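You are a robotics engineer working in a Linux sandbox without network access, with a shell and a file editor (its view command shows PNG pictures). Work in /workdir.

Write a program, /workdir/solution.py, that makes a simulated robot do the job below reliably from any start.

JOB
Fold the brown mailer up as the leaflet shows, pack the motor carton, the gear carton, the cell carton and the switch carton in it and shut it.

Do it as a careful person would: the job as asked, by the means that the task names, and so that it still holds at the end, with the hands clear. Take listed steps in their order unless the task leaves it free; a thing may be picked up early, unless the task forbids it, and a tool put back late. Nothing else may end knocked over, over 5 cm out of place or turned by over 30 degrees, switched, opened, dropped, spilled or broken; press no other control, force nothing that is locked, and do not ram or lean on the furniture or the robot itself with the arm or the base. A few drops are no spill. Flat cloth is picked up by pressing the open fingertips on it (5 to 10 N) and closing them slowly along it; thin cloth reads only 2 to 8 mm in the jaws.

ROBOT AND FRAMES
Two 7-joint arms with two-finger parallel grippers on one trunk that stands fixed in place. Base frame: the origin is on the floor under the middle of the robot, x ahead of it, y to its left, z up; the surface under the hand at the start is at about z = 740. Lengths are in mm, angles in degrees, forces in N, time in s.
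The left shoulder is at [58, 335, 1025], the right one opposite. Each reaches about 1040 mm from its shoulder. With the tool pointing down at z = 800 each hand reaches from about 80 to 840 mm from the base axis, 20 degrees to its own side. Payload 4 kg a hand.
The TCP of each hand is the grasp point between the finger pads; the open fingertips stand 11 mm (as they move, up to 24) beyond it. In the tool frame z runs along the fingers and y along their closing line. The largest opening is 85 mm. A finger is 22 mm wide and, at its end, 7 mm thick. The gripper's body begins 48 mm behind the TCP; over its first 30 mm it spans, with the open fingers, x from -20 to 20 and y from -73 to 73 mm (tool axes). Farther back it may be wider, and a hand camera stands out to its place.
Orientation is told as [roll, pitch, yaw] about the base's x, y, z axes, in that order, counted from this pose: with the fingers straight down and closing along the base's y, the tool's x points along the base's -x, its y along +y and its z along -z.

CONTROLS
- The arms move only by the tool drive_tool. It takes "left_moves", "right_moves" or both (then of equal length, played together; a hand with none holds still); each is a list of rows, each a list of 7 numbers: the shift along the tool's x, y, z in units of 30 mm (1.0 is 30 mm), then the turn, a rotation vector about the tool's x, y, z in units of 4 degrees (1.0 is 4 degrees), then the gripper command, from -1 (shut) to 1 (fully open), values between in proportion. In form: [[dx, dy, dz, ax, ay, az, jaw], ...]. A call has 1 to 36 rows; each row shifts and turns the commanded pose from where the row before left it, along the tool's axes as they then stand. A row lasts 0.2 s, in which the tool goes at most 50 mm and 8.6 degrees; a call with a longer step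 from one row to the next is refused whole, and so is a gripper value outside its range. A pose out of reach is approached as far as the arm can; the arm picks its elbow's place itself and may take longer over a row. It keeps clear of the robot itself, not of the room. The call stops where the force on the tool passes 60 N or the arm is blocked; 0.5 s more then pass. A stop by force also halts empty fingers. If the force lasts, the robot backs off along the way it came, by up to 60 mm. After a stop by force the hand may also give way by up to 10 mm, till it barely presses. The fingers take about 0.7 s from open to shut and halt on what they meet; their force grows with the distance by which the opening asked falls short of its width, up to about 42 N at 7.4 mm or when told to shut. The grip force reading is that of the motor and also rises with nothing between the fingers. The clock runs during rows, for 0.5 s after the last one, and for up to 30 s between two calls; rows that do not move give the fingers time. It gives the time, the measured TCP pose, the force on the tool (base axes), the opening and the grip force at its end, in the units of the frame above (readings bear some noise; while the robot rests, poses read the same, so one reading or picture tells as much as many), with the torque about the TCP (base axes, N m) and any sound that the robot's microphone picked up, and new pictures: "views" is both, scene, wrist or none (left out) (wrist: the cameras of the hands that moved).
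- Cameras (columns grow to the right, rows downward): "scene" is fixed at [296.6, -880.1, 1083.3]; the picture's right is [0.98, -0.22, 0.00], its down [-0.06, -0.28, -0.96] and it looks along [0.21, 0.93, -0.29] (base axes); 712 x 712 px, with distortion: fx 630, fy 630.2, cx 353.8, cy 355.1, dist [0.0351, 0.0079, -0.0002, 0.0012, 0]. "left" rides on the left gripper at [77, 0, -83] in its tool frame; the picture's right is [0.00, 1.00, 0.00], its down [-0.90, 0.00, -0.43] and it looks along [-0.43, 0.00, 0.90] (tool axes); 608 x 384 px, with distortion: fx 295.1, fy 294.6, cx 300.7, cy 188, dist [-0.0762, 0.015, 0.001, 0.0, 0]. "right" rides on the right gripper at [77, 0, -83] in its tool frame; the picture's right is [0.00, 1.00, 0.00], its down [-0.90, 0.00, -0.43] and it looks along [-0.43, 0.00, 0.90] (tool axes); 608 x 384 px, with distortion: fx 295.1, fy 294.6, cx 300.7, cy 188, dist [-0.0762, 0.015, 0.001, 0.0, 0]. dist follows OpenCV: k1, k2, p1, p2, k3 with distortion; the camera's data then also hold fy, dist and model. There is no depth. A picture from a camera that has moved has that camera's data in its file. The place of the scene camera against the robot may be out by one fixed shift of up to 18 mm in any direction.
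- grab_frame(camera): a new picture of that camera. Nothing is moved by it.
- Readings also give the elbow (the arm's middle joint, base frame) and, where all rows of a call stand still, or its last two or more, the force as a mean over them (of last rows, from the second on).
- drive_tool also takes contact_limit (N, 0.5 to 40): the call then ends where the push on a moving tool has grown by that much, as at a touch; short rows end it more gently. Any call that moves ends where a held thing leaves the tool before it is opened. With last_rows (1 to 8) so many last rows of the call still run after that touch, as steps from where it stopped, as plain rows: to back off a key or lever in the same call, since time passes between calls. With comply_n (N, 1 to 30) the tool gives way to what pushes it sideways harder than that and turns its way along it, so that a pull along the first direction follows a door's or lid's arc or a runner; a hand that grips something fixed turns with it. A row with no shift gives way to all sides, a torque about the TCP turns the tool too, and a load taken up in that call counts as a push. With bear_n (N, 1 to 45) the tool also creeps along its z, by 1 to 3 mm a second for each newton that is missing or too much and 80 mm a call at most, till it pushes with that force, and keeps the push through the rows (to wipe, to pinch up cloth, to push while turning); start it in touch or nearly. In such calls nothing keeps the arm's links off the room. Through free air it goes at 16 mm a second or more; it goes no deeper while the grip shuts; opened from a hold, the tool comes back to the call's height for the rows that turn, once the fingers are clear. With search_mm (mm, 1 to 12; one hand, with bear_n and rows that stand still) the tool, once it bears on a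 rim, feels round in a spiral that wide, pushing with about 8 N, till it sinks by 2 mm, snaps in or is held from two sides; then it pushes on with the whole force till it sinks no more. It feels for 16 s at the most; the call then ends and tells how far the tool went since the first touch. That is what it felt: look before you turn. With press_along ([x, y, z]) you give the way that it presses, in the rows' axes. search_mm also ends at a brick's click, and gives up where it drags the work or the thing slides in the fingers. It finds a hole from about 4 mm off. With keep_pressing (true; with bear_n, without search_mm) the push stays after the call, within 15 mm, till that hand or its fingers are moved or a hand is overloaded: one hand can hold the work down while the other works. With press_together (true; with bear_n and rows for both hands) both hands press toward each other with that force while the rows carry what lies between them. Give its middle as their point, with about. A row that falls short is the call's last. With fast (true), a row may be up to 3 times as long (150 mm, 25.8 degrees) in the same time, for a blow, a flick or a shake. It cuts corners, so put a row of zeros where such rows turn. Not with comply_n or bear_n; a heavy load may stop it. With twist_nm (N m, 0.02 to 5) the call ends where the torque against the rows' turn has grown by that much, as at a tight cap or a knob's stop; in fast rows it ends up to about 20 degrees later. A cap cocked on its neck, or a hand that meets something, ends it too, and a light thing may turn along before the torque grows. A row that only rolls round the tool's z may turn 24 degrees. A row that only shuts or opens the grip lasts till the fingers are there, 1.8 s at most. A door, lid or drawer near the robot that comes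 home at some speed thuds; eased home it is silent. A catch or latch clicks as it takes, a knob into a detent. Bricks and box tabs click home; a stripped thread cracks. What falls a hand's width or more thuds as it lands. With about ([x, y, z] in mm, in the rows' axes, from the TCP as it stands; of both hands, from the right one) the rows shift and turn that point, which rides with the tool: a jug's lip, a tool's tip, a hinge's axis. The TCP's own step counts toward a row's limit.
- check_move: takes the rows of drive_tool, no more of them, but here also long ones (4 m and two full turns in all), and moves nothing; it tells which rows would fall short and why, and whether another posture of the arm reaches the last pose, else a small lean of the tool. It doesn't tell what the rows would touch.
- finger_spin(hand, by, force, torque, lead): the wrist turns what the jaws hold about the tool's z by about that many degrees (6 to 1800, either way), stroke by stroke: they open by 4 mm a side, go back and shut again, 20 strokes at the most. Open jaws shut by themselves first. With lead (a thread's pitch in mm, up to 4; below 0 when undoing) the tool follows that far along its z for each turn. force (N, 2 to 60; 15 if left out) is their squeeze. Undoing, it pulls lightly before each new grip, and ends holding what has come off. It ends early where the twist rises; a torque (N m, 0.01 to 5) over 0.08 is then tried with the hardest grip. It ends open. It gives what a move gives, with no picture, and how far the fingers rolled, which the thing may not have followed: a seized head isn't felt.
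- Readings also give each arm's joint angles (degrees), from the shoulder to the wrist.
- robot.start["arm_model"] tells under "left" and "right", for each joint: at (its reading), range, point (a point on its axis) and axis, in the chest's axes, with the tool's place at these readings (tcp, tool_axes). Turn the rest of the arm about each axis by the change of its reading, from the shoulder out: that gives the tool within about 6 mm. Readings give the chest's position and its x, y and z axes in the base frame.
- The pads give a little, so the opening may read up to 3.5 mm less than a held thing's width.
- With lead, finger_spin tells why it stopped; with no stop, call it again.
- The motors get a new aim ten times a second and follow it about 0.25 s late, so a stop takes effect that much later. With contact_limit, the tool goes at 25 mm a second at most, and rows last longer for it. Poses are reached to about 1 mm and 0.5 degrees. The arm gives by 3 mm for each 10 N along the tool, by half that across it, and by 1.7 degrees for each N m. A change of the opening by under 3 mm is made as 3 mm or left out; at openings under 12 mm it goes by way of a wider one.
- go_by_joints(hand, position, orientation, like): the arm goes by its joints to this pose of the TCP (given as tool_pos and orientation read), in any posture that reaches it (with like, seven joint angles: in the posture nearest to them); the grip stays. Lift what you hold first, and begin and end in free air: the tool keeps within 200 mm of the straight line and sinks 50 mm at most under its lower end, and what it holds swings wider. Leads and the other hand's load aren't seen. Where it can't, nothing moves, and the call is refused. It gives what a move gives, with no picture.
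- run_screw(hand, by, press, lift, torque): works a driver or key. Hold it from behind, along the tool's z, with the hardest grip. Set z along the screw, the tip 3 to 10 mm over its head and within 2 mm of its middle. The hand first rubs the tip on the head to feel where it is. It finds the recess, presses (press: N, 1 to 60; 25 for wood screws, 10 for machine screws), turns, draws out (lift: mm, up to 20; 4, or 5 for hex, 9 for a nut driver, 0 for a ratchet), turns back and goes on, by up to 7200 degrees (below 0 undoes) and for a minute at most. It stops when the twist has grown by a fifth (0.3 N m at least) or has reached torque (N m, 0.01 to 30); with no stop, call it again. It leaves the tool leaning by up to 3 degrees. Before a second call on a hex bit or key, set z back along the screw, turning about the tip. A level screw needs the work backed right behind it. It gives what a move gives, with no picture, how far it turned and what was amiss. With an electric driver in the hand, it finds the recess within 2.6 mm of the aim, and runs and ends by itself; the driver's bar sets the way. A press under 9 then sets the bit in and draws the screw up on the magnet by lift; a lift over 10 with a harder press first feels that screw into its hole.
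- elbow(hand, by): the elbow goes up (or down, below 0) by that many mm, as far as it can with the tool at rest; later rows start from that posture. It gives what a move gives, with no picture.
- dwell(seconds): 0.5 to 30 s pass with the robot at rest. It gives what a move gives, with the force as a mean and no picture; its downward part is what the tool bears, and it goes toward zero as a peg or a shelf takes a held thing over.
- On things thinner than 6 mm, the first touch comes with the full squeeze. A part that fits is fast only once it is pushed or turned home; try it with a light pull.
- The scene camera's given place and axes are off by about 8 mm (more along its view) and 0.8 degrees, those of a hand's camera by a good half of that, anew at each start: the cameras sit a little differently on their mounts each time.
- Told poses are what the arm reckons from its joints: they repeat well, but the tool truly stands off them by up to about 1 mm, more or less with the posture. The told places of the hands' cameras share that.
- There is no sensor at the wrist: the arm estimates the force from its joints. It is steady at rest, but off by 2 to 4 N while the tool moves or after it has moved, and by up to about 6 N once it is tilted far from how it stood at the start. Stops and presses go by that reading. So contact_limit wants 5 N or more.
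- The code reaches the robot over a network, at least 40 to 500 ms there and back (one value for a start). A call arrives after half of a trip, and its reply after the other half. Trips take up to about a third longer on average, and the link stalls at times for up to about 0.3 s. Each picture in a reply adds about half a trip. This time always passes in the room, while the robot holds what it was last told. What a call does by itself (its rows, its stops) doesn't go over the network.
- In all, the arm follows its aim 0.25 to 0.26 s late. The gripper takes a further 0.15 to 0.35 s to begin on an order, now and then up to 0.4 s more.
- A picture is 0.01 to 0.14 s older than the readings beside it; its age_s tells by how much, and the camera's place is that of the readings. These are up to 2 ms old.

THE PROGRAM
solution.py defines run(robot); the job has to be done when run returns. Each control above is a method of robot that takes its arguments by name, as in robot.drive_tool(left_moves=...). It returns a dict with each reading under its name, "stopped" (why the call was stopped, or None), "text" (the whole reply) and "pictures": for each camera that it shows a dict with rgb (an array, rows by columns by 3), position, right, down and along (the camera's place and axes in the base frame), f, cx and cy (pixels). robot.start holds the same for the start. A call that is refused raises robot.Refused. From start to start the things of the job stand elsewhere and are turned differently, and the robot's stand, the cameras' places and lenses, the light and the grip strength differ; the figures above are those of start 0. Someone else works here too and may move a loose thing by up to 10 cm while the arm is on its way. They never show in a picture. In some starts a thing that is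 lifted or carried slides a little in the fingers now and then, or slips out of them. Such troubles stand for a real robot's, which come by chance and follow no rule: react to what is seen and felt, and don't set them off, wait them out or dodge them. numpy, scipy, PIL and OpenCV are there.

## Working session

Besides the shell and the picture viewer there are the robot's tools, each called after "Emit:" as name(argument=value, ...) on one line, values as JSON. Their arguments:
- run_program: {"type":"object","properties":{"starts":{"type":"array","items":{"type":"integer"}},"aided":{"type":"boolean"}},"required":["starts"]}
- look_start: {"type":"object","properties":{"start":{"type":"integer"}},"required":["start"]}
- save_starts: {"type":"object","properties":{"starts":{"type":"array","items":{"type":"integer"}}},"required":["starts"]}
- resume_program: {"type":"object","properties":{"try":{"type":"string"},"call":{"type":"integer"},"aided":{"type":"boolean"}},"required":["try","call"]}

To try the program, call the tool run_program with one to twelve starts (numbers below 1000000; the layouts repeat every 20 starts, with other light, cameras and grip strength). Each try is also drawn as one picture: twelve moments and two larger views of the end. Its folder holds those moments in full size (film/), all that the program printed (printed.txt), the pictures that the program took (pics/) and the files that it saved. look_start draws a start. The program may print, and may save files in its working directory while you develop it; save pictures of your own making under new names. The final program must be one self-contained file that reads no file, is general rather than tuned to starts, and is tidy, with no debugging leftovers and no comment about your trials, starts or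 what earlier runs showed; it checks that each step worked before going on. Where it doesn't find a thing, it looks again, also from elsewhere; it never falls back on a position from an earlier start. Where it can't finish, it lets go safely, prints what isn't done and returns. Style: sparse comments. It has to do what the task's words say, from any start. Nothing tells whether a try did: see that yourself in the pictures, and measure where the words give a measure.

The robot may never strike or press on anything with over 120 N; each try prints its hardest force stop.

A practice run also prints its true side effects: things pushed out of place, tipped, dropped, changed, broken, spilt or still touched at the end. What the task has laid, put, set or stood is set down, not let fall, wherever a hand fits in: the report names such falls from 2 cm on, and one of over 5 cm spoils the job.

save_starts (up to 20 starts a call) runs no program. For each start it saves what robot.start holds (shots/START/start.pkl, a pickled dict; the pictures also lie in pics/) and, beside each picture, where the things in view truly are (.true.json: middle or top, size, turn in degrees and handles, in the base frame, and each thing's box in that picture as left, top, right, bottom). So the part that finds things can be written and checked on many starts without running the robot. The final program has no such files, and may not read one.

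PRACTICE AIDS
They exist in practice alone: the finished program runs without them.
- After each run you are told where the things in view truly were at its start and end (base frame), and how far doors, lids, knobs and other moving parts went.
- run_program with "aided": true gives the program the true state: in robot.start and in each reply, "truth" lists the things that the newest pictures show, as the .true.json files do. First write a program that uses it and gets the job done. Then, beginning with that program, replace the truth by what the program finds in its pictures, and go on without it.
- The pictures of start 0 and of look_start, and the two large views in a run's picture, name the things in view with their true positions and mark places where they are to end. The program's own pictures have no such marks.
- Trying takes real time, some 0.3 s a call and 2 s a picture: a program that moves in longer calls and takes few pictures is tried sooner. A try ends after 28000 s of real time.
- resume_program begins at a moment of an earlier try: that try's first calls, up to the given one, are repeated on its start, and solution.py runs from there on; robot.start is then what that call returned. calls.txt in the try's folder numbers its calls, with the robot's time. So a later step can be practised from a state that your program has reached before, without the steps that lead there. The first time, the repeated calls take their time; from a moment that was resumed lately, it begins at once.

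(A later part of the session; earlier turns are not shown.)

```bash
cd /workdir && cat vis.py && cat dev.py
```

```text
# Sight. A shape is a list of convex solids in the mailer's frame: x to its right, y toward its lid.

LID, TUCK = A(0, 56.5, 59.6), A(0, 56.5, 169.3)
CARTONS = dict(switch=(52, 34, 18), motor=(58, 36, 22), gear=(48, 36, 20), cell=(56, 32, 18))
COLOURS = dict(switch=(5, 0.62), motor=(50, 1.0), gear=(128, 0.3), cell=(217, 0.44))  # hue, strength


def panel(outline, *folds):
    X = np.array([(u, v, z) for u, v in outline for z in (0, 2.8)], float)
    for R, u, v in folds:
        X = (X - (u, v, 1.4)) @ R.T + (u, v, 1.4)
    return X


def mirrored(*half):
    return [*half, *[(-u, v) for u, v in half]]


def block(length, width, height):
    return np.array([(u, v, z) for u in (-length / 2, length / 2) for v in (-width / 2, width / 2) for z in (0, height)])


def base_panels(sides=(1, -1)):
    return [panel(mirrored((88.2, -56.5), (88.2, 56.5)))] + [
        panel([(h * u, e * v) for u, v in part for e in (1, -1)]) for h in sides
        for part in (((88.2, 58), (146.2, 58)), ((146.2, 55.5), (210, 52)))]


def wall_panels(e, angle, ears=0):
    fold = rx(e * angle), 0, e * 56.5
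    ear = (85, 58.5), (139, 58.5), (139, 98), (112, 112), (85, 113)
    return [panel(mirrored((85, e * 56.5), (85, e * (114.1 + e * 0.6))), fold)] + [
        panel([(h * u, e * v) for u, v in ear], (ry(-h * ears), h * 85, 0), fold) for h in HAND]


def lid_panels(back, lid=0, wings=0, tuck=0):
    folds = (rx(lid), 0, 114.7), (rx(back), 0, 56.5)
    wing = (77.2, 117), (100, 131), (115, 148), (127, 168), (127, 203), (77.2, 220)
    return [panel(mirrored((77.2, 114.7), (77.2, 224.4)), *folds),
            panel(mirrored((73, 224.4), (73, 258), (68, 270), (56, 275.5)), (rx(tuck), 0, 224.4), *folds)] + [
        panel([(h * u, v) for u, v in wing], (ry(-h * wings), h * 77.2, 0), *folds) for h in HAND]


BLANK = base_panels() + wall_panels(-1, 0) + wall_panels(1, 0) + lid_panels(0)
BOX = [block(179.2, 115.8, 59.5)]


class View:
    """A hand camera's picture. Its error holds what the camera's told place (mm) and axes (degrees) are out by."""

    def __init__(self, picture, error, hands):
        self.picture, self.error, self.rgb = picture, error, picture['rgb']
        self.place = A(*picture['position'])
        self.axes = np.c_[picture['right'], picture['down'], picture['along']]
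        self.free = np.ones(self.rgb.shape[:2], np.uint8)
        for p, R, w in hands:
            balls = [(0, s * (w / 2 + y), z, r) for s in (1, -1) for y, z, r in ((6, 13, 16), (8, -6, 20), (16, -32, 28), (25, -55, 32))]
            for *q, r in balls + [(80, 0, -92, 38)] + [(0, 0, z, 55) for z in range(-90, -340, -40)]:
                depth = (p + R @ q - self.place) @ self.axes[:, 2]
                if depth > r + 5:
                    middle = np.clip(self.project(p + R @ q), -5000, 5000).astype(int)
                    cv2.circle(self.free, middle.tolist(), int(picture['f'] * r / depth), 0, -1)
        logs = np.log(cv2.GaussianBlur(self.rgb.astype(np.float32), (0, 0), 0.7) + 10)
        tint = logs - logs.mean(2, keepdims=True)
        plain = tint[self.free > 0]
        self.tint = tint - np.median(plain[np.ptp(plain, axis=1) <= np.percentile(np.ptp(plain, axis=1), 60)], axis=0)
        self.brown = np.clip((self.tint[..., 0] - self.tint[..., 2]) / 0.6, 0, 1)

    def project(self, X, error=None):
        error = self.error if error is None else error
        d = ((X - self.place) @ self.axes - error[:3]) @ Rot.from_rotvec(error[3:], degrees=True).as_matrix()
        x, y = (d[..., k] / np.maximum(d[..., 2], 5) for k in (0, 1))
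        P, r = self.picture, x * x + y * y
        k1, k2, p1, p2, k3 = P['dist']
        s = 1 + r * (k1 + r * (k2 + r * k3))
        return np.stack([P['f'] * (x * s + 2 * p1 * x * y + p2 * (r + 2 * x * x)) + P['cx'],
                         P['fy'] * (y * s + 2 * p2 * x * y + p1 * (r + 2 * y * y)) + P['cy']], -1)

    def on_plane(self, pixel, z):
        start = self.place + self.axes[:, 2] * 100
        return np.r_[least_squares(lambda xy: self.project(np.r_[xy, z]) - pixel, self.shadow(start, z)).x, z]

    def shadow(self, X, z=TABLE):
        """Where the lines of sight through points meet a level plane."""
        d = X - self.place
        return self.place[:2] + d[..., :2] * (z - self.place[2]) / np.minimum(d[..., 2:], -10)

    def sample(self, image, q):
        q = np.clip(q, -1000, 3000).astype(np.float32)
        return cv2.remap(image, q[..., 0], q[..., 1], cv2.INTER_LINEAR)

    def outline(self, F, shape, unsure=()):
        """Points on the outline of a shape as it would be seen, with outward normals in the picture."""
        hulls = [cv2.convexHull(self.shadow(F.place(X)).astype(np.float32), returnPoints=False)[:, 0] for X in (*shape, *unsure)]
        points, steps = [], []
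        for X, hull in zip(shape, hulls):
            for a, c in zip(X[hull], X[np.roll(hull, -1)]):
                n = int(np.linalg.norm(c - a) / 5)
                points += [a + (c - a) * (k + 0.5) / n for k in range(n)]
                steps += [(c - a) / max(n, 1)] * n
        X = np.array(points)
        q = self.project(F.place(X))
        normal = (self.project(F.place(X + np.array(steps))) - q)[:, ::-1] * (-1, 1)
        normal /= np.linalg.norm(normal, axis=1, keepdims=True) + 1e-9
        free = self.free * 255
        for k, (Y, hull) in enumerate(zip((*shape, *unsure), hulls)):
            corners = np.clip(self.project(F.place(Y[hull])), -5000, 5000).round().astype(np.int32)
            cv2.fillConvexPoly(free, corners, 0)
            if k >= len(shape):
                cv2.polylines(free, [corners], True, 0, 12)
        seen = (self.sample(free, (q + 4 * normal)[None])[0] > 250) & (self.sample(self.free, (q - 4 * normal)[None])[0] > 0)
        return X[seen], q[seen], normal[seen]

    def edges(self, F, shape, unsure, reach):
        """The outline's points that have the card's edge near them, those edges, and how many were looked for."""
        X, q, normal = self.outline(F, shape, unsure)
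        if not len(X):
            return X, q, normal, 0
        t = np.arange(-reach - 2.5, reach + 2.6, 0.25)
        profile = self.sample(self.brown, q[:, None] + t[:, None] * normal[:, None])
        fall = cv2.filter2D(profile, -1, np.r_[np.ones(10), 0, -np.ones(10)][None] / 10)[:, 10:-10]
        best = fall.argmax(1)
        found = (fall.max(1) > 0.35) & (best > 0) & (best < fall.shape[1] - 1)
        return X[found], (q + t[best + 10, None] * normal)[found], normal[found], len(X)


def search(views, F, shape, reach, turn, cell=5):
    """The frame within reach of F in which the shape best covers the brown of the pictures."""
    half, span = 75, int(reach / cell)
    grid = np.arange(-half - span, half + span + 1) * cell
    X = np.stack(np.broadcast_arrays(F.o[0] + grid, F.o[1] + grid[:, None], TABLE), -1)
    maps = [view.sample((view.brown - 0.6) * view.free, view.project(X)) for view in views]
    best = -np.inf, F
    for yaw in F.yaw + np.arange(-turn, turn + 1, 4):
        score = 0
        for view, brown in zip(views, maps):
            mask = np.zeros((2 * half + 1,) * 2, np.float32)
            for Y in shape:
                corners = (view.shadow(Frame(*F.o[:2], yaw).place(Y)) - F.o[:2]) / cell + half
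                cv2.fillConvexPoly(mask, cv2.convexHull((corners * 8).astype(np.int32)), 1, shift=3)
            score = score + cv2.matchTemplate(brown, 2 * mask - cv2.dilate(mask, np.ones((11, 11))), cv2.TM_CCORR)
        _, top, _, at = cv2.minMaxLoc(score)
        if top > best[0]:
            best = top, Frame(*F.o[:2] + (A(*at) - span) * cell, yaw)
    return best[1]


def fit(views, F, shape, unsure=(), calibrate=False):
    """Draws the shape's outline onto the card's edges; gives the frame and the share of the outline that agrees."""
    errors = list({id(view.error): view.error for view in views}.values()) if calibrate else []
    for reach in (12, 8, 4, 3):
        found = [(view, *view.edges(F, shape, unsure, reach)) for view in views]

        def gaps(x):
            G = Frame(F.o[0] + x[0], F.o[1] + x[1], F.yaw + x[2])
            trial = {id(e): x[4 + 6 * k:10 + 6 * k] for k, e in enumerate(errors)}
            return np.concatenate([((view.project(G.place(X), trial.get(id(view.error))) - q) * normal).sum(1) + x[3]
                                   for view, X, q, normal, _ in found])

        start = np.concatenate([np.zeros(4), *errors])
        spread = np.r_[30, 30, 10, 1, [4, 4, 4, 0.5, 0.5, 0.5] * len(errors)]
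        x = least_squares(lambda x: np.r_[np.arcsinh(gaps(x) * 3 / reach) * reach / 3, x / spread], start, x_scale=spread).x
        agree = (np.abs(gaps(x)) < 1.5).sum() / max(sum(row[-1] for row in found), 30)
        F = Frame(F.o[0] + x[0], F.o[1] + x[1], F.yaw + x[2])
        for k, e in enumerate(errors):
            e[:] = x[4 + 6 * k:10 + 6 * k]
    return F, agree


def blobs(view, name):
    """Convex outlines of the patches that have a carton's colour."""
    hue, strength = COLOURS[name]
    r, g, b = np.moveaxis(view.tint, -1, 0)
    colour = (r - (g + b) / 2 + 0.866j * (g - b)) * np.exp(-1j * np.radians(hue))
    for level in (0.25, 0.38, 0.52, 0.65):
        mask = (colour.real - 0.8 * np.abs(colour.imag) > level * strength) & (np.abs(np.angle(colour)) < (0.33 if hue < 90 else 0.6))
        mask = cv2.morphologyEx(mask.astype(np.uint8), cv2.MORPH_CLOSE, np.ones((3, 3)))
        for contour in cv2.findContours(mask, cv2.RETR_EXTERNAL, cv2.CHAIN_APPROX_SIMPLE)[0]:
            hull = cv2.convexHull(contour)[:, 0]
            if cv2.contourArea(hull) > 150:
                yield hull


def find_carton(view, name, size=None, foot=TABLE + 4):
    """The frame (x along its length) and the misfit in mm of the patch that looks most like the carton."""
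    ways, corners = np.array([cs(a) for a in range(0, 360, 15)]), block(*size or CARTONS[name])
    best = None, np.inf
    for hull in blobs(view, name):
        middle = view.on_plane(hull.mean(0), foot + 10)
        scale = (middle - view.place) @ view.axes[:, 2] / view.picture['f']
        if not 600 < cv2.contourArea(hull) * scale ** 2 < 7000:
            continue
        extent = (hull @ ways.T).max(0)
        gaps = lambda x: ((view.project(Frame(*x[:3], foot).place(corners)) @ ways.T).max(0) - extent + x[3]) * scale
        start = min(([*middle[:2], yaw, 0] for yaw in range(0, 180, 15)), key=lambda x: np.var(gaps(x)))
        x = least_squares(gaps, start, loss='soft_l1', max_nfev=15).x
        misfit = np.sqrt(np.mean(gaps(x) ** 2)) + max(abs(x[3]) - 1.5, 0) * scale
        if misfit < best[1]:
            best = Frame(*x[:3], foot), misfit
    return best


import json
from PIL import Image
np.set_printoptions(precision=1, suppress=True, linewidth=200)
T = {}
def note(r):
    t = r.get('truth')
    for x in (t['things'] if isinstance(t, dict) else t or []): T[x['name'].replace('brown mailer ', '')] = x
def state(tag=''):
    m = T.get('brown mailer')
    if m: print('  ', tag, m['centre'], m.get('yaw'), m.get('tilt'), ' '.join('%s=%.0f' % (''.join(w[0] for w in k.split()), v['now']) for k, v in sorted(T.items()) if abs(v.get('now', 0)) >= 2))
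def show(b, h, tag=''):
    print(tag, HAND[h][0], 't', b.last['clock'], 'at', b.read(h, 'tool_pos'), 'err', b.read(h, 'tool_pos') - b.pose[h][0], 'F', b.read(h, 'ft_force'), 'w', b.width(h), 'q', b.read(h, 'joint angles').round().astype(int), 'el', b.read(h, 'elbow').round()[1])
def save(P, name, truth=None):
    Image.fromarray(P['rgb']).save(name + '.png')
    json.dump({k: (v.tolist() if hasattr(v, 'tolist') else v) for k, v in P.items() if k != 'rgb'} | {'truth': truth}, open(name + '.json', 'w'))
def snap(b, cam, name):
    cam = HAND.get(cam, cam); r = b.robot.grab_frame(camera=cam); note(r); save(r['pictures'][cam], name, r.get('truth')); state(name); 'heard' in r['text'] and print('SOUND', re.findall('heard.*', r['text']))
def true_frame():
    m = T['brown mailer']; return Frame(*m['centre'][:2], m['yaw'])
_send = Bot.send
def _noisy(b, steps, **k):
    why = _send(b, steps, **k)
    heard = [l for l in b.last['text'].split('\n') if re.search('sound|click|heard|thud|snap', l)] + [(k, v) for k, v in b.last.items() if 'sound' in k]
    if heard: print('SOUND', b.last['clock'], heard)
    if why: print('STOP', b.last['clock'], why[:90])
    return why
Bot.send = _noisy

ARM = {'arm_model': {'left': {'at': [-1.46, 29.11, -34.7, 77.11, 16.41, 78.73, 146.95], 'range': [[-175.0, 175.0], [-126.0, 126.0], [-175.0, 175.0], [2.0, 145.0], [-175.0, 175.0], [-117.0, 117.0], [-175.0, 175.0]], 'point': [[60.0, 330.0, -128.4], [59.9, 335.4, 0.0], [162.0, 344.4, 183.8], [261.3, 341.7, 369.4], [429.7, 225.0, 330.5], [516.8, 168.3, 309.9], [516.8, 168.1, 142.4]], 'axis': [[0.0, 0.0, -1.0], [-0.0255, 0.9997, 0.0], [0.4863, 0.0124, 0.8737], [0.4762, 0.8346, -0.277], [0.8226, -0.5341, -0.1949], [0.5446, 0.8387, 0.0001], [0.0005, -0.0003, -1.0]], 'slides': [False, False, False, False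, False, False, False], 'tcp': [516.8, 168.0, 0.4], 'tool_axes': [[-1.0, -0.0009, -0.0005], [-0.0009, 1.0, -0.0003], [0.0005, -0.0003, -1.0]]}, 'right': {'at': [-31.65, 34.29, -74.17, 83.36, 32.9, 86.73, 138.47], 'range': [[-175.0, 175.0], [-126.0, 126.0], [-175.0, 175.0], [2.0, 145.0], [-175.0, 175.0], [-117.0, 117.0], [-175.0, 175.0]], 'point': [[60.0, -330.0, -128.4], [57.2, -334.6, 0.0], [154.7, -402.2, 173.8], [252.2, -460.2, 351.1], [404.6, -318.2, 342.6], [483.7, -247.9, 336.6], [483.6, -247.9, 169.1]], 'axis': [[0.0, 0.0, 1.0], [0.5247, 0.8513, 0.0], [-0.4796, 0.2956, -0.8262], [-0.5335, 0.6493, 0.542], [-0.7475, -0.6618, 0.0571], [-0.6629, 0.7487, -0.0003], [-0.0001, 0.0003, 1.0]], 'slides': [False, False, False, False, False, False, False], 'tcp': [483.6, -247.9, 27.1], 'tool_axes': [[-1.0, 0.0002, -0.0001], [0.0002, 1.0, -0.0003], [0.0001, -0.0003, -1.0]]}}, 'chest position': [0.2, -0.1, 1024.9]}
def resumed(robot):
    for k, v in ARM.items(): robot.start.setdefault(k, v)
    b = Bot(robot); note(robot.start)
    return b
```

```bash
cd /workdir && for f in old/m*.py; do echo "== $f"; cat $f; done; ls old; cat mock.py; cat chk.py | head -120
```

```text
== old/m1.py


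def run(robot):
    b = Bot(robot); note(robot.start); F = true_frame(); state()
    h = 1 if F.yaw > -130 else -1
    x, y, _ = F.point(0, 60, 0); yaw = -90 - 35 * h
    o = A(np.clip(x - 20, 400, 450), y, 0) - rz(yaw) @ A(0, 45, 0)
    G = Frame(o[0], o[1], yaw); E = Frame(490, y, -90); print(E.o)
    for g in HAND: b.swing(g, parked(g))
    lift_front(b, F, h); carry(b, F, G, h); back_crease(b, G, E, h)
    ears(b, E, -h); raise_side(b, E, -h, 0); hand_over(b, E, h); ears(b, E, h); raise_side(b, E, h, 10); square(b, E, h); roll(b, E, h)
== old/m4.py


def run(robot):
    b = resumed(robot); h = 1; E = F = Frame(490.5, -38, -90)
    b.pose[1] = b.pose[1][0], b.pose[1][1], 0
    snap(b, 'scene', 'a')
    P = on_side(h, 84.7, 17, 40)
    b.go(h, F(P) + WAIT * 2 + F(shifted(P, 0, -25, 75), shifted(P, 30 * h, -50, 130))); b.go({g: b.by(g, 0, -140 * g, 40) for g in HAND}); b.swing(1, parked(1)); snap(b, 'scene', 'a')
    pack(b, F, -1, 'switch', 28, 22, 26); pack(b, F, -1, 'motor', -28, 21, -25); b.swing(-1, parked(-1))
    pack(b, F, 1, 'gear', 0, 22); pack(b, F, 1, 'cell', 0, -27); b.swing(1, parked(1))
    hold_front(b, F, -1); crease_tuck(b, F); take_wing(b, F, 1); leave_front(b, F, -1); take_wing(b, F, -1)
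    crease_wing(b, E, 1); crease_wing(b, E, -1); leave_wing(b, E, 1); leave_wing(b, E, -1); wings_in(b, E); tuck_in(b, E, h)
core.py
dev.py
m1.py
m4.py
st.py
import sys, pickle, numpy as np, importlib.util
from scipy.spatial.transform import Rotation as Rot
import chk
R0=np.diag([-1.,1,-1])
class Mock:
    class Refused(Exception): pass
    def __init__(s, n=14):
        s.start=pickle.load(open(f'/workdir/shots/{n}/start.pkl','rb')); s.s=dict(s.start); s.t=0; s.q={h:s.s[h+'_joint angles'] for h in('left','right')}; s.n=0; s.log=[]
        s.P={h:(np.array(s.s[h+'_tool_pos']),Rot.from_euler('xyz',s.s[h+'_orientation'],degrees=True).as_matrix()@R0,85) for h in s.q}
    def drive_tool(s, **k):
        s.n+=1; n=0; w={}; f=sys._getframe(4); s.at=f'{f.f_code.co_name}:{f.f_lineno}'
        for h in s.q:
            rows=k.get(h+'_moves')
            if not rows: continue
            p,R,g=s.P[h]; n=len(rows); worst=0; el=0; j6=999; jump=0
            for r in rows:
                r=np.array(r); assert np.linalg.norm(r[:3])*30<=(150 if k.get('fast') else 50) and np.linalg.norm(r[3:6])*4<=(25.8 if k.get('fast') else 8.6),r
                p=p+R@r[:3]*30; R=R@Rot.from_rotvec(r[3:6]*4,degrees=True).as_matrix(); q,e=chk.track(h,p,R,s.q[h]); jump=float(max(jump,np.abs(q-s.q[h]).max())); s.q[h]=q; el=max(el,abs(chk.fk(h,q)[2][3][1])); worst=float(max(worst,e)); j6=float(min(j6,q[5])); g=(r[6]+1)*42.5
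                s.log.append((s.n,h,p,R,g)); w.setdefault(h,[]).append((p,R,g))
            s.P[h]=(p,R,g); s.s.update({h+'_tool_pos':p.round(1).tolist(),h+'_orientation':Rot.from_matrix(R@R0.T).as_euler('xyz',degrees=True).tolist(),h+'_joint angles':s.q[h].tolist(),h+'_grip_width':round(g,1)})
            if worst>1 or j6<12 or jump>30 or el>420: print(f'[{s.at} {h[0]}',*([f'ik{worst:.0f}']*(worst>1)+[f'j6={j6:.0f}']*(j6<12)+[f'jump{jump:.0f}']*(jump>30)+[f'el{el:.0f}']*int(el>420)),end='] ')
        d=999
        for i in range(n):
            Q=[w[h][i] if h in w else s.P[h] for h in s.q]
            if np.linalg.norm(Q[0][0]-Q[1][0])<330:
                X=[np.vstack(list(chk.grip(g).values()))[::7]@R.T+p for p,R,g in Q]; N=[np.concatenate([[k]*len(v) for k,v in chk.grip(g).items()])[::7] for p,R,g in Q]; D,I=chk.cKDTree(X[0]).query(X[1],distance_upper_bound=30); j=D.argmin()
                if D[j]<d: d=D[j]; who=f'row{i} L{N[0][I[j]]} R{N[1][j]}'
        if d<20: print(f'[{s.at} hands {d:.0f} {who}]',end=' ')
        s.t+=0.2*n+0.8; s.s['clock']=round(s.t,1); return dict(s.s)
    def go_by_joints(s, hand, position, orientation, like):
        h=hand; p=np.array(position); R=Rot.from_euler('xyz',orientation,degrees=True).as_matrix()@R0; s.q[h],e=chk.track(h,p,R,like); (e>1 or np.abs(s.q[h]-like).max()>12) and print('[swing',h[0],np.round(like),round(e),end='] '); s.P[h]=(p,R,s.P[h][2]); s.t+=3
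        s.s.update({h+'_tool_pos':position,h+'_orientation':orientation}); return dict(s.s)
    def elbow(s, hand, by): return dict(s.s)
    def dwell(s, seconds): s.t+=seconds; return dict(s.s)
    def grab_frame(s, camera): return dict(s.s)
if __name__=='__main__':
    import json
    for n in map(int,sys.argv[1:] or [14]):
        sp=importlib.util.spec_from_file_location('sol','solution.py'); m=importlib.util.module_from_spec(sp); sp.loader.exec_module(m)
        m.snap=m.show=m.state=lambda *a:None; r=Mock(n); r.start['truth']=list(pickle.load(open('w/lay.pkl','rb'))[n].values()); print('start',n,end=' '); m.note({'truth':r.start['truth']}); m.run(r); print('time',round(r.t))
import numpy as np, pickle, cv2
from scipy.spatial.transform import Rotation as Rot
from scipy.spatial import cKDTree
from scipy.optimize import least_squares
from lib import A, rx, ry, rz, R0
AM = pickle.load(open('/workdir/shots/14/start.pkl','rb'))['arm_model']; CH = A(0,0,1024.8)
def fk(h, q):
    m = AM[h]; R = np.eye(3); t = np.zeros(3); pts=[]
    for i in range(7):
        p = np.array(m['point'][i]); pts.append(R@p+t+CH)
        Q = Rot.from_rotvec(np.array(m['axis'][i])*np.radians(q[i]-m['at'][i])).as_matrix()
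        t = t + R@(p-Q@p); R = R@Q
    return R@np.array(m['tcp'])+t+CH, R@np.array(m['tool_axes']).T, pts
def ik(h, p, R, q0=None, margin=3):
    m = AM[h]; q0 = np.array(m['at'] if q0 is None else q0, float); rg = np.array(m['range']); lo, hi = rg[:,0]+margin, rg[:,1]-margin
    q0 = np.clip(q0, lo+.1, hi-.1)
    def f(q):
        a, B, _ = fk(h, q); return np.r_[a-p, Rot.from_matrix(R.T@B).as_rotvec()*200, (q-q0)*0.01]
    r = least_squares(f, q0, bounds=(lo,hi), max_nfev=60)
    return r.x, np.linalg.norm(r.fun[:6])
def prism(poly, x0, x1, s=2.5):
    poly = cv2.convexHull(np.array(poly,np.float32))[:,0].astype(float); out=[]
    for a,b in zip(poly, np.roll(poly,-1,0)):
        for t in np.linspace(0,1,int(np.linalg.norm(b-a)/s)+2)[:-1]:
            for x in np.linspace(x0,x1,int((x1-x0)/s)+2): out.append((x,*(a+(b-a)*t)))
    lo,hi=poly.min(0),poly.max(0)
    for y in np.arange(lo[0],hi[0],s*1.5):
        for z in np.arange(lo[1],hi[1],s*1.5):
            if cv2.pointPolygonTest(poly.astype(np.float32),(float(y),float(z)),False)>=0: out+= [(x0,y,z),(x1,y,z)]
    return np.array(out)
circ=lambda c,r:[(c[0]+r*np.cos(t),c[1]+r*np.sin(t)) for t in np.linspace(0,6.283,9)[:-1]]
rect=lambda a,b,c,d:[(a,c),(b,c),(b,d),(a,d)]
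def cyl(r,z0,z1,s=4): return np.array([(r*np.cos(t),r*np.sin(t),z) for t in np.arange(0,6.283,s/r) for z in np.arange(z0,z1+.1,s)])
_G={}
def tiplen(w):
    return 60.9+np.sqrt(57.5**2-(w/2+7.5-13.2)**2)+44.5-138.4
def grip(w):
    w=round(w)
    if w in _G: return _G[w]
    h=w/2; yj=h+7.5; th=np.arccos((yj-13.2)/57.5); zj=60.9+57.5*np.sin(th); d=th-np.radians(49.9)
    de=(30.6+31.5*np.cos(d)+3.8*np.sin(d),54.9+31.5*np.sin(d)-3.8*np.cos(d))
    P={'pad':prism([(h,zj+44.5),(h+6,zj+44.5),(h+13,zj+39),(h+14,zj+7),(h,zj+7)],-11,11,2),
       'link':np.vstack([prism(circ((yj,zj),6)+circ((yj+18,zj-6.5),6)+circ(de,7)+circ((30.6,54.9),7),-14,14),prism(circ((13.2,60.9),6)+circ((yj,zj),6),-19.5,19.5)])}
    for k in P: P[k]=np.vstack([P[k],P[k]*[1,-1,1]])
    P['base']=np.vstack([prism(rect(-38,38,45,75),-24,24,3),cyl(38,0,55)]); P['wrist']=np.vstack([cyl(46,-170,0,6),prism(rect(-45,45,-35,-10),0,78,6)])
    P['cam']=np.vstack([prism(rect(-22,22,25,66),58,102,4),prism(rect(-8,8,10,40),35,70,4)]); P['box']=prism(rect(-20,20,22,68),-57,-33,3)
    _G[w]={k:v-[0,0,138.4] for k,v in P.items()}; return _G[w]
def T(R=np.eye(3),t=(0,0,0)):
    M=np.eye(4); M[:3,:3]=R; M[:3,3]=t; return M
def hinge(p,ax,a):
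    R=Rot.from_rotvec(np.array(ax,float)*np.radians(a)).as_matrix(); p=np.array(p,float); return T(R,p-R@p)
def panels(J, base=np.eye(4)):
    g=lambda k:J.get(k,0); F=base@T(t=(0,0,1.4)); P={'floor':(F,rect(-88,88,-56.5,56.5))}
    f=F@hinge((0,-56.5,0),(-1,0,0),g('f')); b=F@hinge((0,56.5,0),(1,0,0),g('b')); l=b@hinge((0,114.7,0),(1,0,0),g('l'))
    P['f']=(f,rect(-85,85,-113.5,-56.5)); P['b']=(b,rect(-85,85,56.5,114.7)); P['l']=(l,rect(-77.2,77.2,114.7,224.4))
    P['t']=(l@hinge((0,224.4,0),(1,0,0),g('t')),rect(-73,73,224.4,275.5))
    for s,n in((1,'R'),(-1,'L')):
        m=lambda q:[(s*a,c) for a,c in q]; ear=[(85,58.5),(139,58.5),(139,98),(112,112),(85,113)]
        P['fe'+n]=(f@hinge((85*s,0,0),(0,-s,0),g('fe'+n)),m([(a,-c) for a,c in ear])); P['be'+n]=(b@hinge((85*s,0,0),(0,-s,0),g('be'+n)),m(ear))
        P['w'+n]=(l@hinge((77.2*s,0,0),(0,-s,0),g('w'+n)),m([(77.2,117),(100,130),(115,147),(127,168),(127,203),(77.2,220)]))
        o=F@hinge((88.2*s,0,0),(0,-s,0),g('o'+n)); t=o@hinge((146.2*s,0,0),(0,-s,0),g('p'+n)); i=t@hinge((153.1*s,0,0),(0,-s,0),g('i'+n))
        P['o'+n]=(o,m(rect(88.2,146.2,-58,58))); P['p'+n]=(t,m(rect(146.2,153.1,-55.5,55.5))); P['i'+n]=(i,m([(153.1,-55.5),(210,-52),(210,52),(153.1,55.5)]))
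    return P
def pdist(X,M,poly):
    Y=(X-M[:3,3])@M[:3,:3]; poly=np.array(poly,float); c=poly.mean(0); d=np.full(len(Y),-1e9)
    for a,b in zip(poly,np.roll(poly,-1,0)):
        n=A(b[1]-a[1],a[0]-b[0]); n/=np.linalg.norm(n); n*=np.sign(n@(a-c)); d=np.maximum(d,(Y[:,:2]-a)@n)
    e=np.abs(Y[:,2])-1.4
    return np.where((d<0)&(e<0),np.maximum(d,e),np.hypot(np.maximum(d,0),np.maximum(e,0))).min()
def clear(p,R,w,P,lim=10,skip=(),other=None,table=True):
    out=[]
    for k,X in grip(w).items():
        X=X@R.T+p
        if table and X[:,2].min()<lim: out.append(f'{k}-table {X[:,2].min():.0f}')
        for n,(M,poly) in P.items():
            if (k,n) in skip: continue
            d=pdist(X,M,poly)
            if d<lim: out.append(f'{k}-{n} {d:.0f}')
    if other is not None:
        X=np.vstack(list(grip(w).values()))[::3]@R.T+p; Y=np.vstack(list(grip(other[2]).values()))[::3]@other[1].T+other[0]
        out.append(f'hands {cKDTree(X).query(Y)[0].min():.0f}')
    return ', '.join(out)
def frame(z,x):
    z=np.array(z,float); z/=np.linalg.norm(z); x=np.array(x,float); x-=z*(x@z); x/=np.linalg.norm(x); return np.c_[x,np.cross(z,x),z]
def world(p,R,C=(480,0),yaw=-90): return A(C[0],C[1],740)+rz(yaw)@p, rz(yaw)@R
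cs=lambda a:(np.cos(np.radians(a)),np.sin(np.radians(a)))
def jac(h,q):
    m=AM[h]; R=np.eye(3); t=np.zeros(3); ax=[]; pt=[]
    for i in range(7):
        p=np.array(m['point'][i]); a=np.array(m['axis'][i]); ax.append(R@a); pt.append(R@p+t+CH)
        K=np.array([[0,-a[2],a[1]],[a[2],0,-a[0]],[-a[1],a[0],0]]); th=np.radians(q[i]-m['at'][i]); Q=np.eye(3)+np.sin(th)*K+(1-np.cos(th))*K@K
        t=t+R@(p-Q@p); R=R@Q
    P=R@np.array(m['tcp'])+t+CH; ax=np.array(ax)
    return P,R@np.array(m['tool_axes']).T,np.r_[np.cross(ax,P-np.array(pt)).T,ax.T*200]*np.pi/180
def track(h,p,R,q=None):
    m=AM[h]; q=np.array(m['at'] if q is None else q,float); rg=np.array(m['range']); mid=rg.mean(1); half=(rg[:,1]-rg[:,0])/2
    for it in range(150):
        P,B,J=jac(h,q); e=np.r_[p-P,Rot.from_matrix(R@B.T).as_rotvec()*200]; n=np.linalg.norm(e)
        if n<0.3 and it>8: break
        x=(q-mid)/half; Wt=np.diag(np.maximum(1-x**8,0.002)); Ji=Wt@J.T@np.linalg.inv(J@Wt@J.T+0.05*np.eye(6))
        q=np.clip(q+Ji@(e*min(1,15/max(n,1e-9)))+(np.eye(7)-np.linalg.pinv(J)@J)@(-4*x**7),rg[:,0],rg[:,1])
    return q,n
```

```bash
cd /workdir && cat w/tv0.py w/tv2.py; ls runs; ls runs/031*; ls shots/0 shots/0/pics; cat mont.py; nproc; free -g
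```

```text
import pickle,sys,time
exec(open('core.py').read()+open('vis.py').read())
L=pickle.load(open('w/lay.pkl','rb'))
np.set_printoptions(precision=1,suppress=True,linewidth=200)
for n in range(20):
    S=pickle.load(open(f'shots/{n}/start.pkl','rb'))
    hands=[(A(*S[k+'_tool_pos']),DOWN,85) for k in('left','right')]
    V=[View(S['pictures'][k],np.zeros(6),hands) for k in('left','right')]
    t=time.time(); F=search(V,Frame(480,0,-90),BLANK,280,180); t1=time.time(); G,ag=fit(V,F,BLANK,calibrate=True); m=L[n]['brown mailer']
    print(n,F.o[:2]-m['centre'][:2],round((F.yaw-m['yaw']+180)%360-180),G.o[:2]-m['centre'][:2],round((G.yaw-m['yaw']+180)%360-180,1),round(ag,2),round(t1-t,1),round(time.time()-t1,1),end=' | ')
    for name in CARTONS:
        r=find_carton(V[name in('gear','cell')],name); c=L[n].get(name+' carton')
        print(name[0],None if r is None else (np.round(r[0].o[:2]-c['centre'][:2]).tolist(),round((r[0].yaw-c['yaw']+90)%180-90),round(float(r[2]),1)),end=' ')
    print()
import pickle,sys,time
exec(open('core.py').read()+open('vis.py').read())
L=pickle.load(open('w/lay.pkl','rb'))
np.set_printoptions(precision=1,suppress=True,linewidth=200)
for n in range(20):
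    S=pickle.load(open(f'shots/{n}/start.pkl','rb'))
    hands=[(A(*S[k+'_tool_pos']),DOWN,85) for k in('left','right')]
    V=[View(S['pictures'][k],np.zeros(6),hands) for k in('left','right')]
    m=L[n]['brown mailer']
    print(n,end=' ')
    for name in CARTONS:
        r=find_carton(V[name in('gear','cell')],name); c=L[n].get(name+' carton')
        print(name[0],None if r[0] is None else (np.round(r[0].o[:2]-c['centre'][:2]).tolist(),round((r[0].yaw-c['yaw']+90)%180-90),round(float(r[1]),1)),end=' ')
    print()
002_start0
003_start14
004_start14
005_start14
006_start14
007_start14
008_start14
009_start14
010_start14
011_start14
012_start14
013_start14
014_start14
015_start14
016_start10
016_start14
016_start7
017_start10
017_start14
018_start10
019_start14
020_start14
021_start14
022_start14
023_start14
024_start14
025_start14
026_start14
027_start14
028_start14
029_start14
030_start14
031_start14
calls.txt
film
film.png
k0.json
k0.png
k1.json
k1.png
k2.json
k2.png
k3.json
k3.png
k4.json
k4.png
k5.json
k5.png
k6.json
k6.png
k7.json
k7.png
k8.json
k8.png
pics
printed.txt
solution.py
shots/0:
pics
start.pkl

shots/0/pics:
000_left.json
000_left.png
000_left.true.json
000_right.json
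000_right.png
000_right.true.json
000_scene.json
000_scene.png
000_scene.true.json
import sys,glob,os
from PIL import Image,ImageDraw
# usage: mont.py run cols [crop l,t,r,b|-] [scale] names...
run=sorted(glob.glob(f'runs/{sys.argv[1]}*'))[-1]; cols=int(sys.argv[2]); crop=sys.argv[3]; sc=float(sys.argv[4]); ims=[]
for n in sys.argv[5:]:
    for f in sorted(glob.glob(f'{run}/{n}.png')):
        im=Image.open(f).convert('RGB')
        if crop!='-' and im.size[1]!=384: im=im.crop(tuple(map(int,crop.split(','))))
        s=sc if im.size[1]!=384 or crop=='-' else 1
        im=im.resize((int(im.size[0]*s),int(im.size[1]*s)),Image.LANCZOS); ImageDraw.Draw(im).text((3,3),os.path.basename(f)[:-4],fill=(255,255,0)); ims.append(im)
w=max(i.size[0] for i in ims);h=max(i.size[1] for i in ims)
W=Image.new('RGB',(w*min(cols,len(ims)),h*((len(ims)+cols-1)//cols)))
for k,i in enumerate(ims): W.paste(i,((k%cols)*w,(k//cols)*h))
W.save('w/m.png'); print(run,len(ims),W.size)
2
               total        used        free      shared  buff/cache   available
Mem:               3           0           3           0           0           3
Swap:              0           0           0
```

View /workdir/start0/pics/000_scene.png

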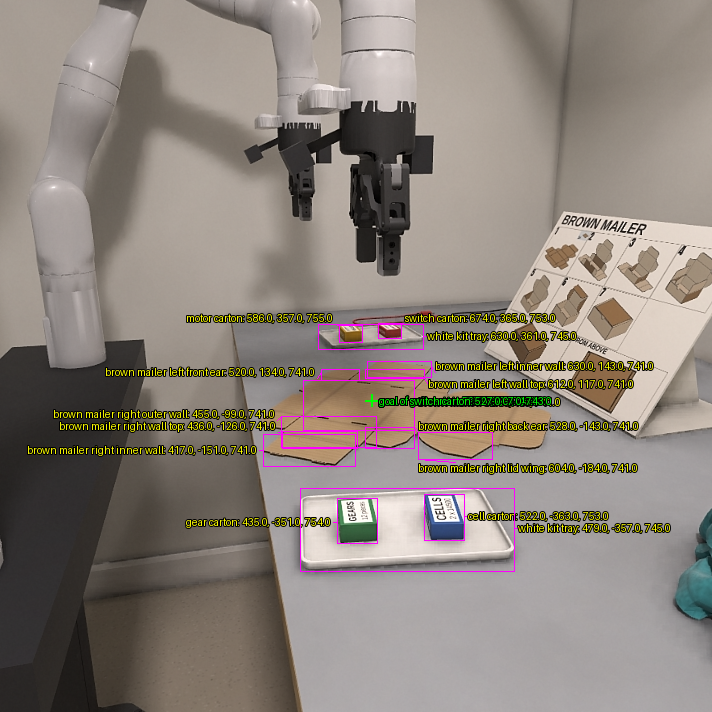

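View /workdir/runs/031_start14/film.png

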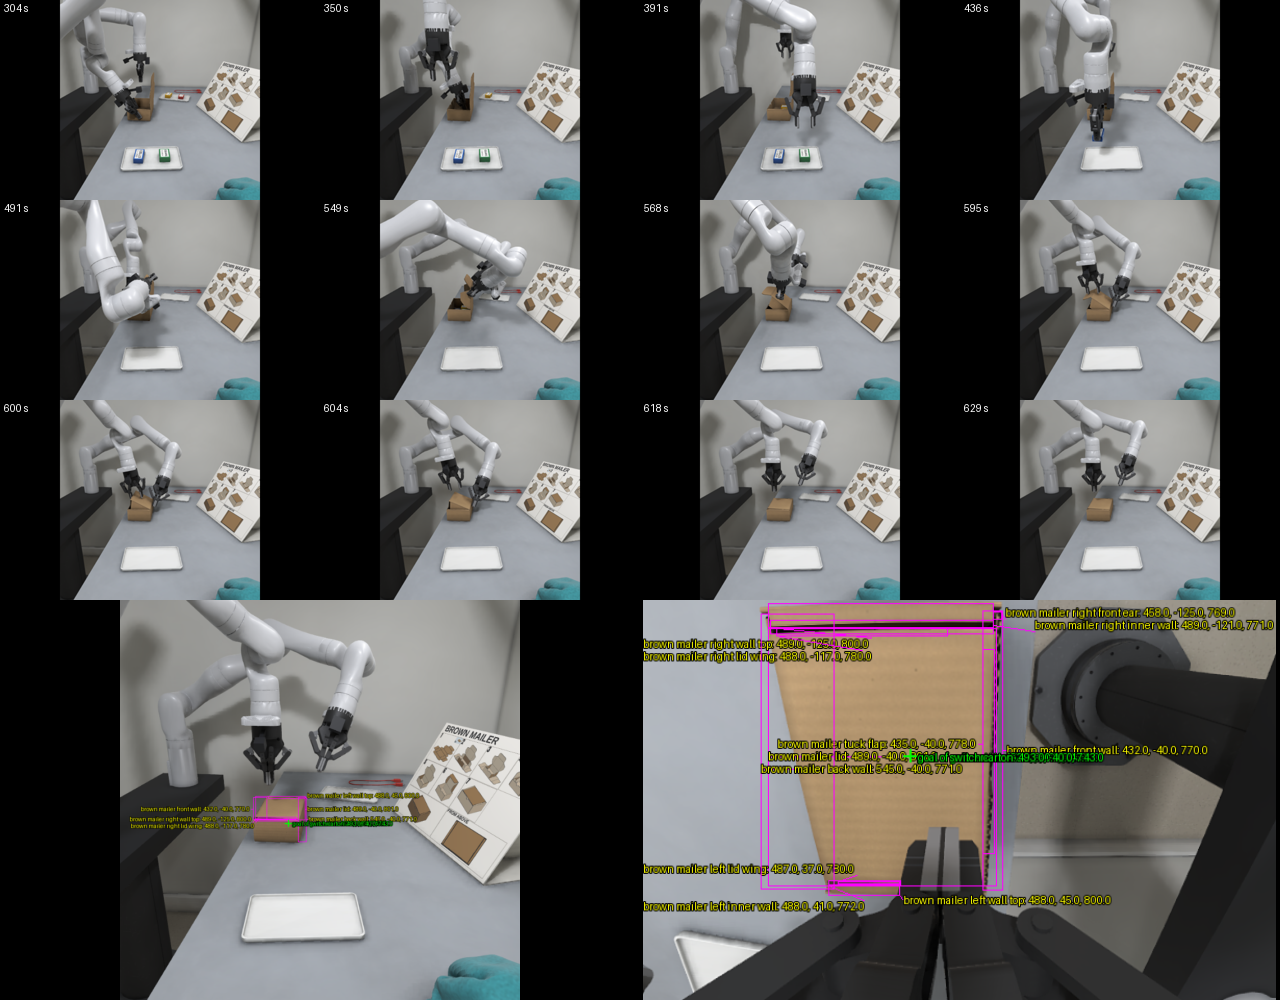

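```bash
cd /workdir && python3 -c "
import pickle,numpy as np
L=pickle.load(open('w/lay.pkl','rb'))
for n in range(20):
    l=L[n]; m=l['brown mailer']
    print(n,'M',np.round(m['centre'][:2]),round(m['yaw']),end=' | ')
    for k in('switch','motor','gear','cell'):
        c=l.get(k+' carton'); print(k[0],None if c is None else (np.round(c['centre'][:2]).astype(int).tolist(),round(c['yaw'])),end=' ')
    print([ (k,np.round(v['centre'][:2]).astype(int).tolist()) for k,v in l.items() if 'mailer' not in k and 'carton' not in k and 'tray' not in k and 'centre' in v])
"; tail -8 runs/027_start14/solution.py; sed -n 1,12p runs/031_start14/calls.txt
```

```text
0 M [524.  -4.] -126 | s ([674, 365], -85) m ([586, 357], -89) g ([435, -351], 82) c ([522, -363], 78) []
1 M [527. -27.] -115 | s ([609, 385], -92) m ([521, 388], -96) g ([513, -403], 161) c ([542, -320], 156) []
2 M [507.  44.] -103 | s ([522, 447], 23) m ([556, 366], 19) g ([490, -301], 19) c ([519, -384], 15) []
3 M [568. -26.] -25 | s ([509, 398], -11) m ([492, 311], -16) g ([565, -429], -136) c ([504, -365], -140) []
4 M [422.  76.] -144 | s ([379, 423], 95) m ([466, 429], 90) g ([349, -292], 30) c ([393, -368], 26) []
5 M [549.   6.] -104 | s ([516, 336], -27) m ([475, 258], -32) g ([486, -451], 117) c ([565, -412], 112) []
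6 M [524. 138.] -69 | s ([611, 470], -43) m ([551, 405], -47) g ([529, -212], -19) c ([501, -295], -23) []
7 M [430.  14.] -162 | s ([389, 341], 9) m ([403, 254], 5) g ([391, -331], 22) c ([423, -413], 17) []
8 M [ 525. -145.] 19 | s ([447, 258], -154) m ([410, 338], -159) g ([416, -402], -15) c ([394, -487], -19) []
9 M [423. 130.] -59 | s ([287, 490], 27) m ([327, 412], 23) g ([441, -254], -15) c ([418, -339], -20) []
10 M [491. -98.] -72 | s ([659, 294], 5) m ([666, 206], 0) g ([480, -385], 12) c ([499, -471], 8) []
11 M [434.  18.] -114 | s ([385, 315], 108) m ([468, 342], 104) g ([514, -375], -84) c ([427, -384], -89) []
12 M [503.   5.] -49 | s ([514, 433], -32) m ([468, 358], -36) g ([547, -259], -55) c ([474, -309], -60) []
13 M [342.  44.] -61 | s ([382, 345], -178) m ([379, 433], 178) g ([406, -422], -162) c ([379, -338], -166) []
14 M [558. -33.] -95 | s ([720, 237], -101) m ([634, 253], -105) g ([632, -413], -84) c ([544, -423], -88) []
15 M [491. 114.] -72 | s ([473, 462], 86) m ([561, 456], 82) g ([514, -218], 32) c ([561, -292], 28) []
16 M [476.   5.] -77 | s ([488, 368], 177) m ([493, 456], 173) g ([468, -333], 129) c ([537, -278], 125) []
17 M [387.  61.] -74 | s ([432, 416], 65) m ([511, 379], 61) g ([357, -368], 167) c ([376, -282], 163) []
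18 M [530. -79.] -109 | s ([507, 249], 172) m ([520, 336], 168) g ([676, -391], -108) c ([592, -364], -112) []
19 M [356. -63.] -68 | s ([295, 238], 122) m ([369, 284], 118) g ([336, -443], 161) c ([365, -360], 157) []
    P = on_side(-h, 87, w=28)
    b.go(-h, F(P) + WAIT * 2 + F(shifted(P, 0, -25, 70), shifted(P, -30 * h, -50, 130))); snap(b, 'scene', 'w1')


def run(robot):
    b = resumed(robot); h = 1; E = Frame(490, -38.2, -90)
    b.pose[1] = b.pose[1][0], b.pose[1][1], 0
    square(b, E, h); roll(b, E, h); swap_hold(b, E, h); roll(b, E, -h)
1 4.1 s go_by_joints
2 8.0 s go_by_joints
3 12.0 s drive_tool
4 13.2 s drive_tool
5 14.7 s drive_tool
6 17.1 s drive_tool
7 19.8 s drive_tool
8 22.4 s drive_tool
9 24.6 s drive_tool
10 28.1 s drive_tool
11 31.2 s drive_tool
12 34.4 s drive_tool
```

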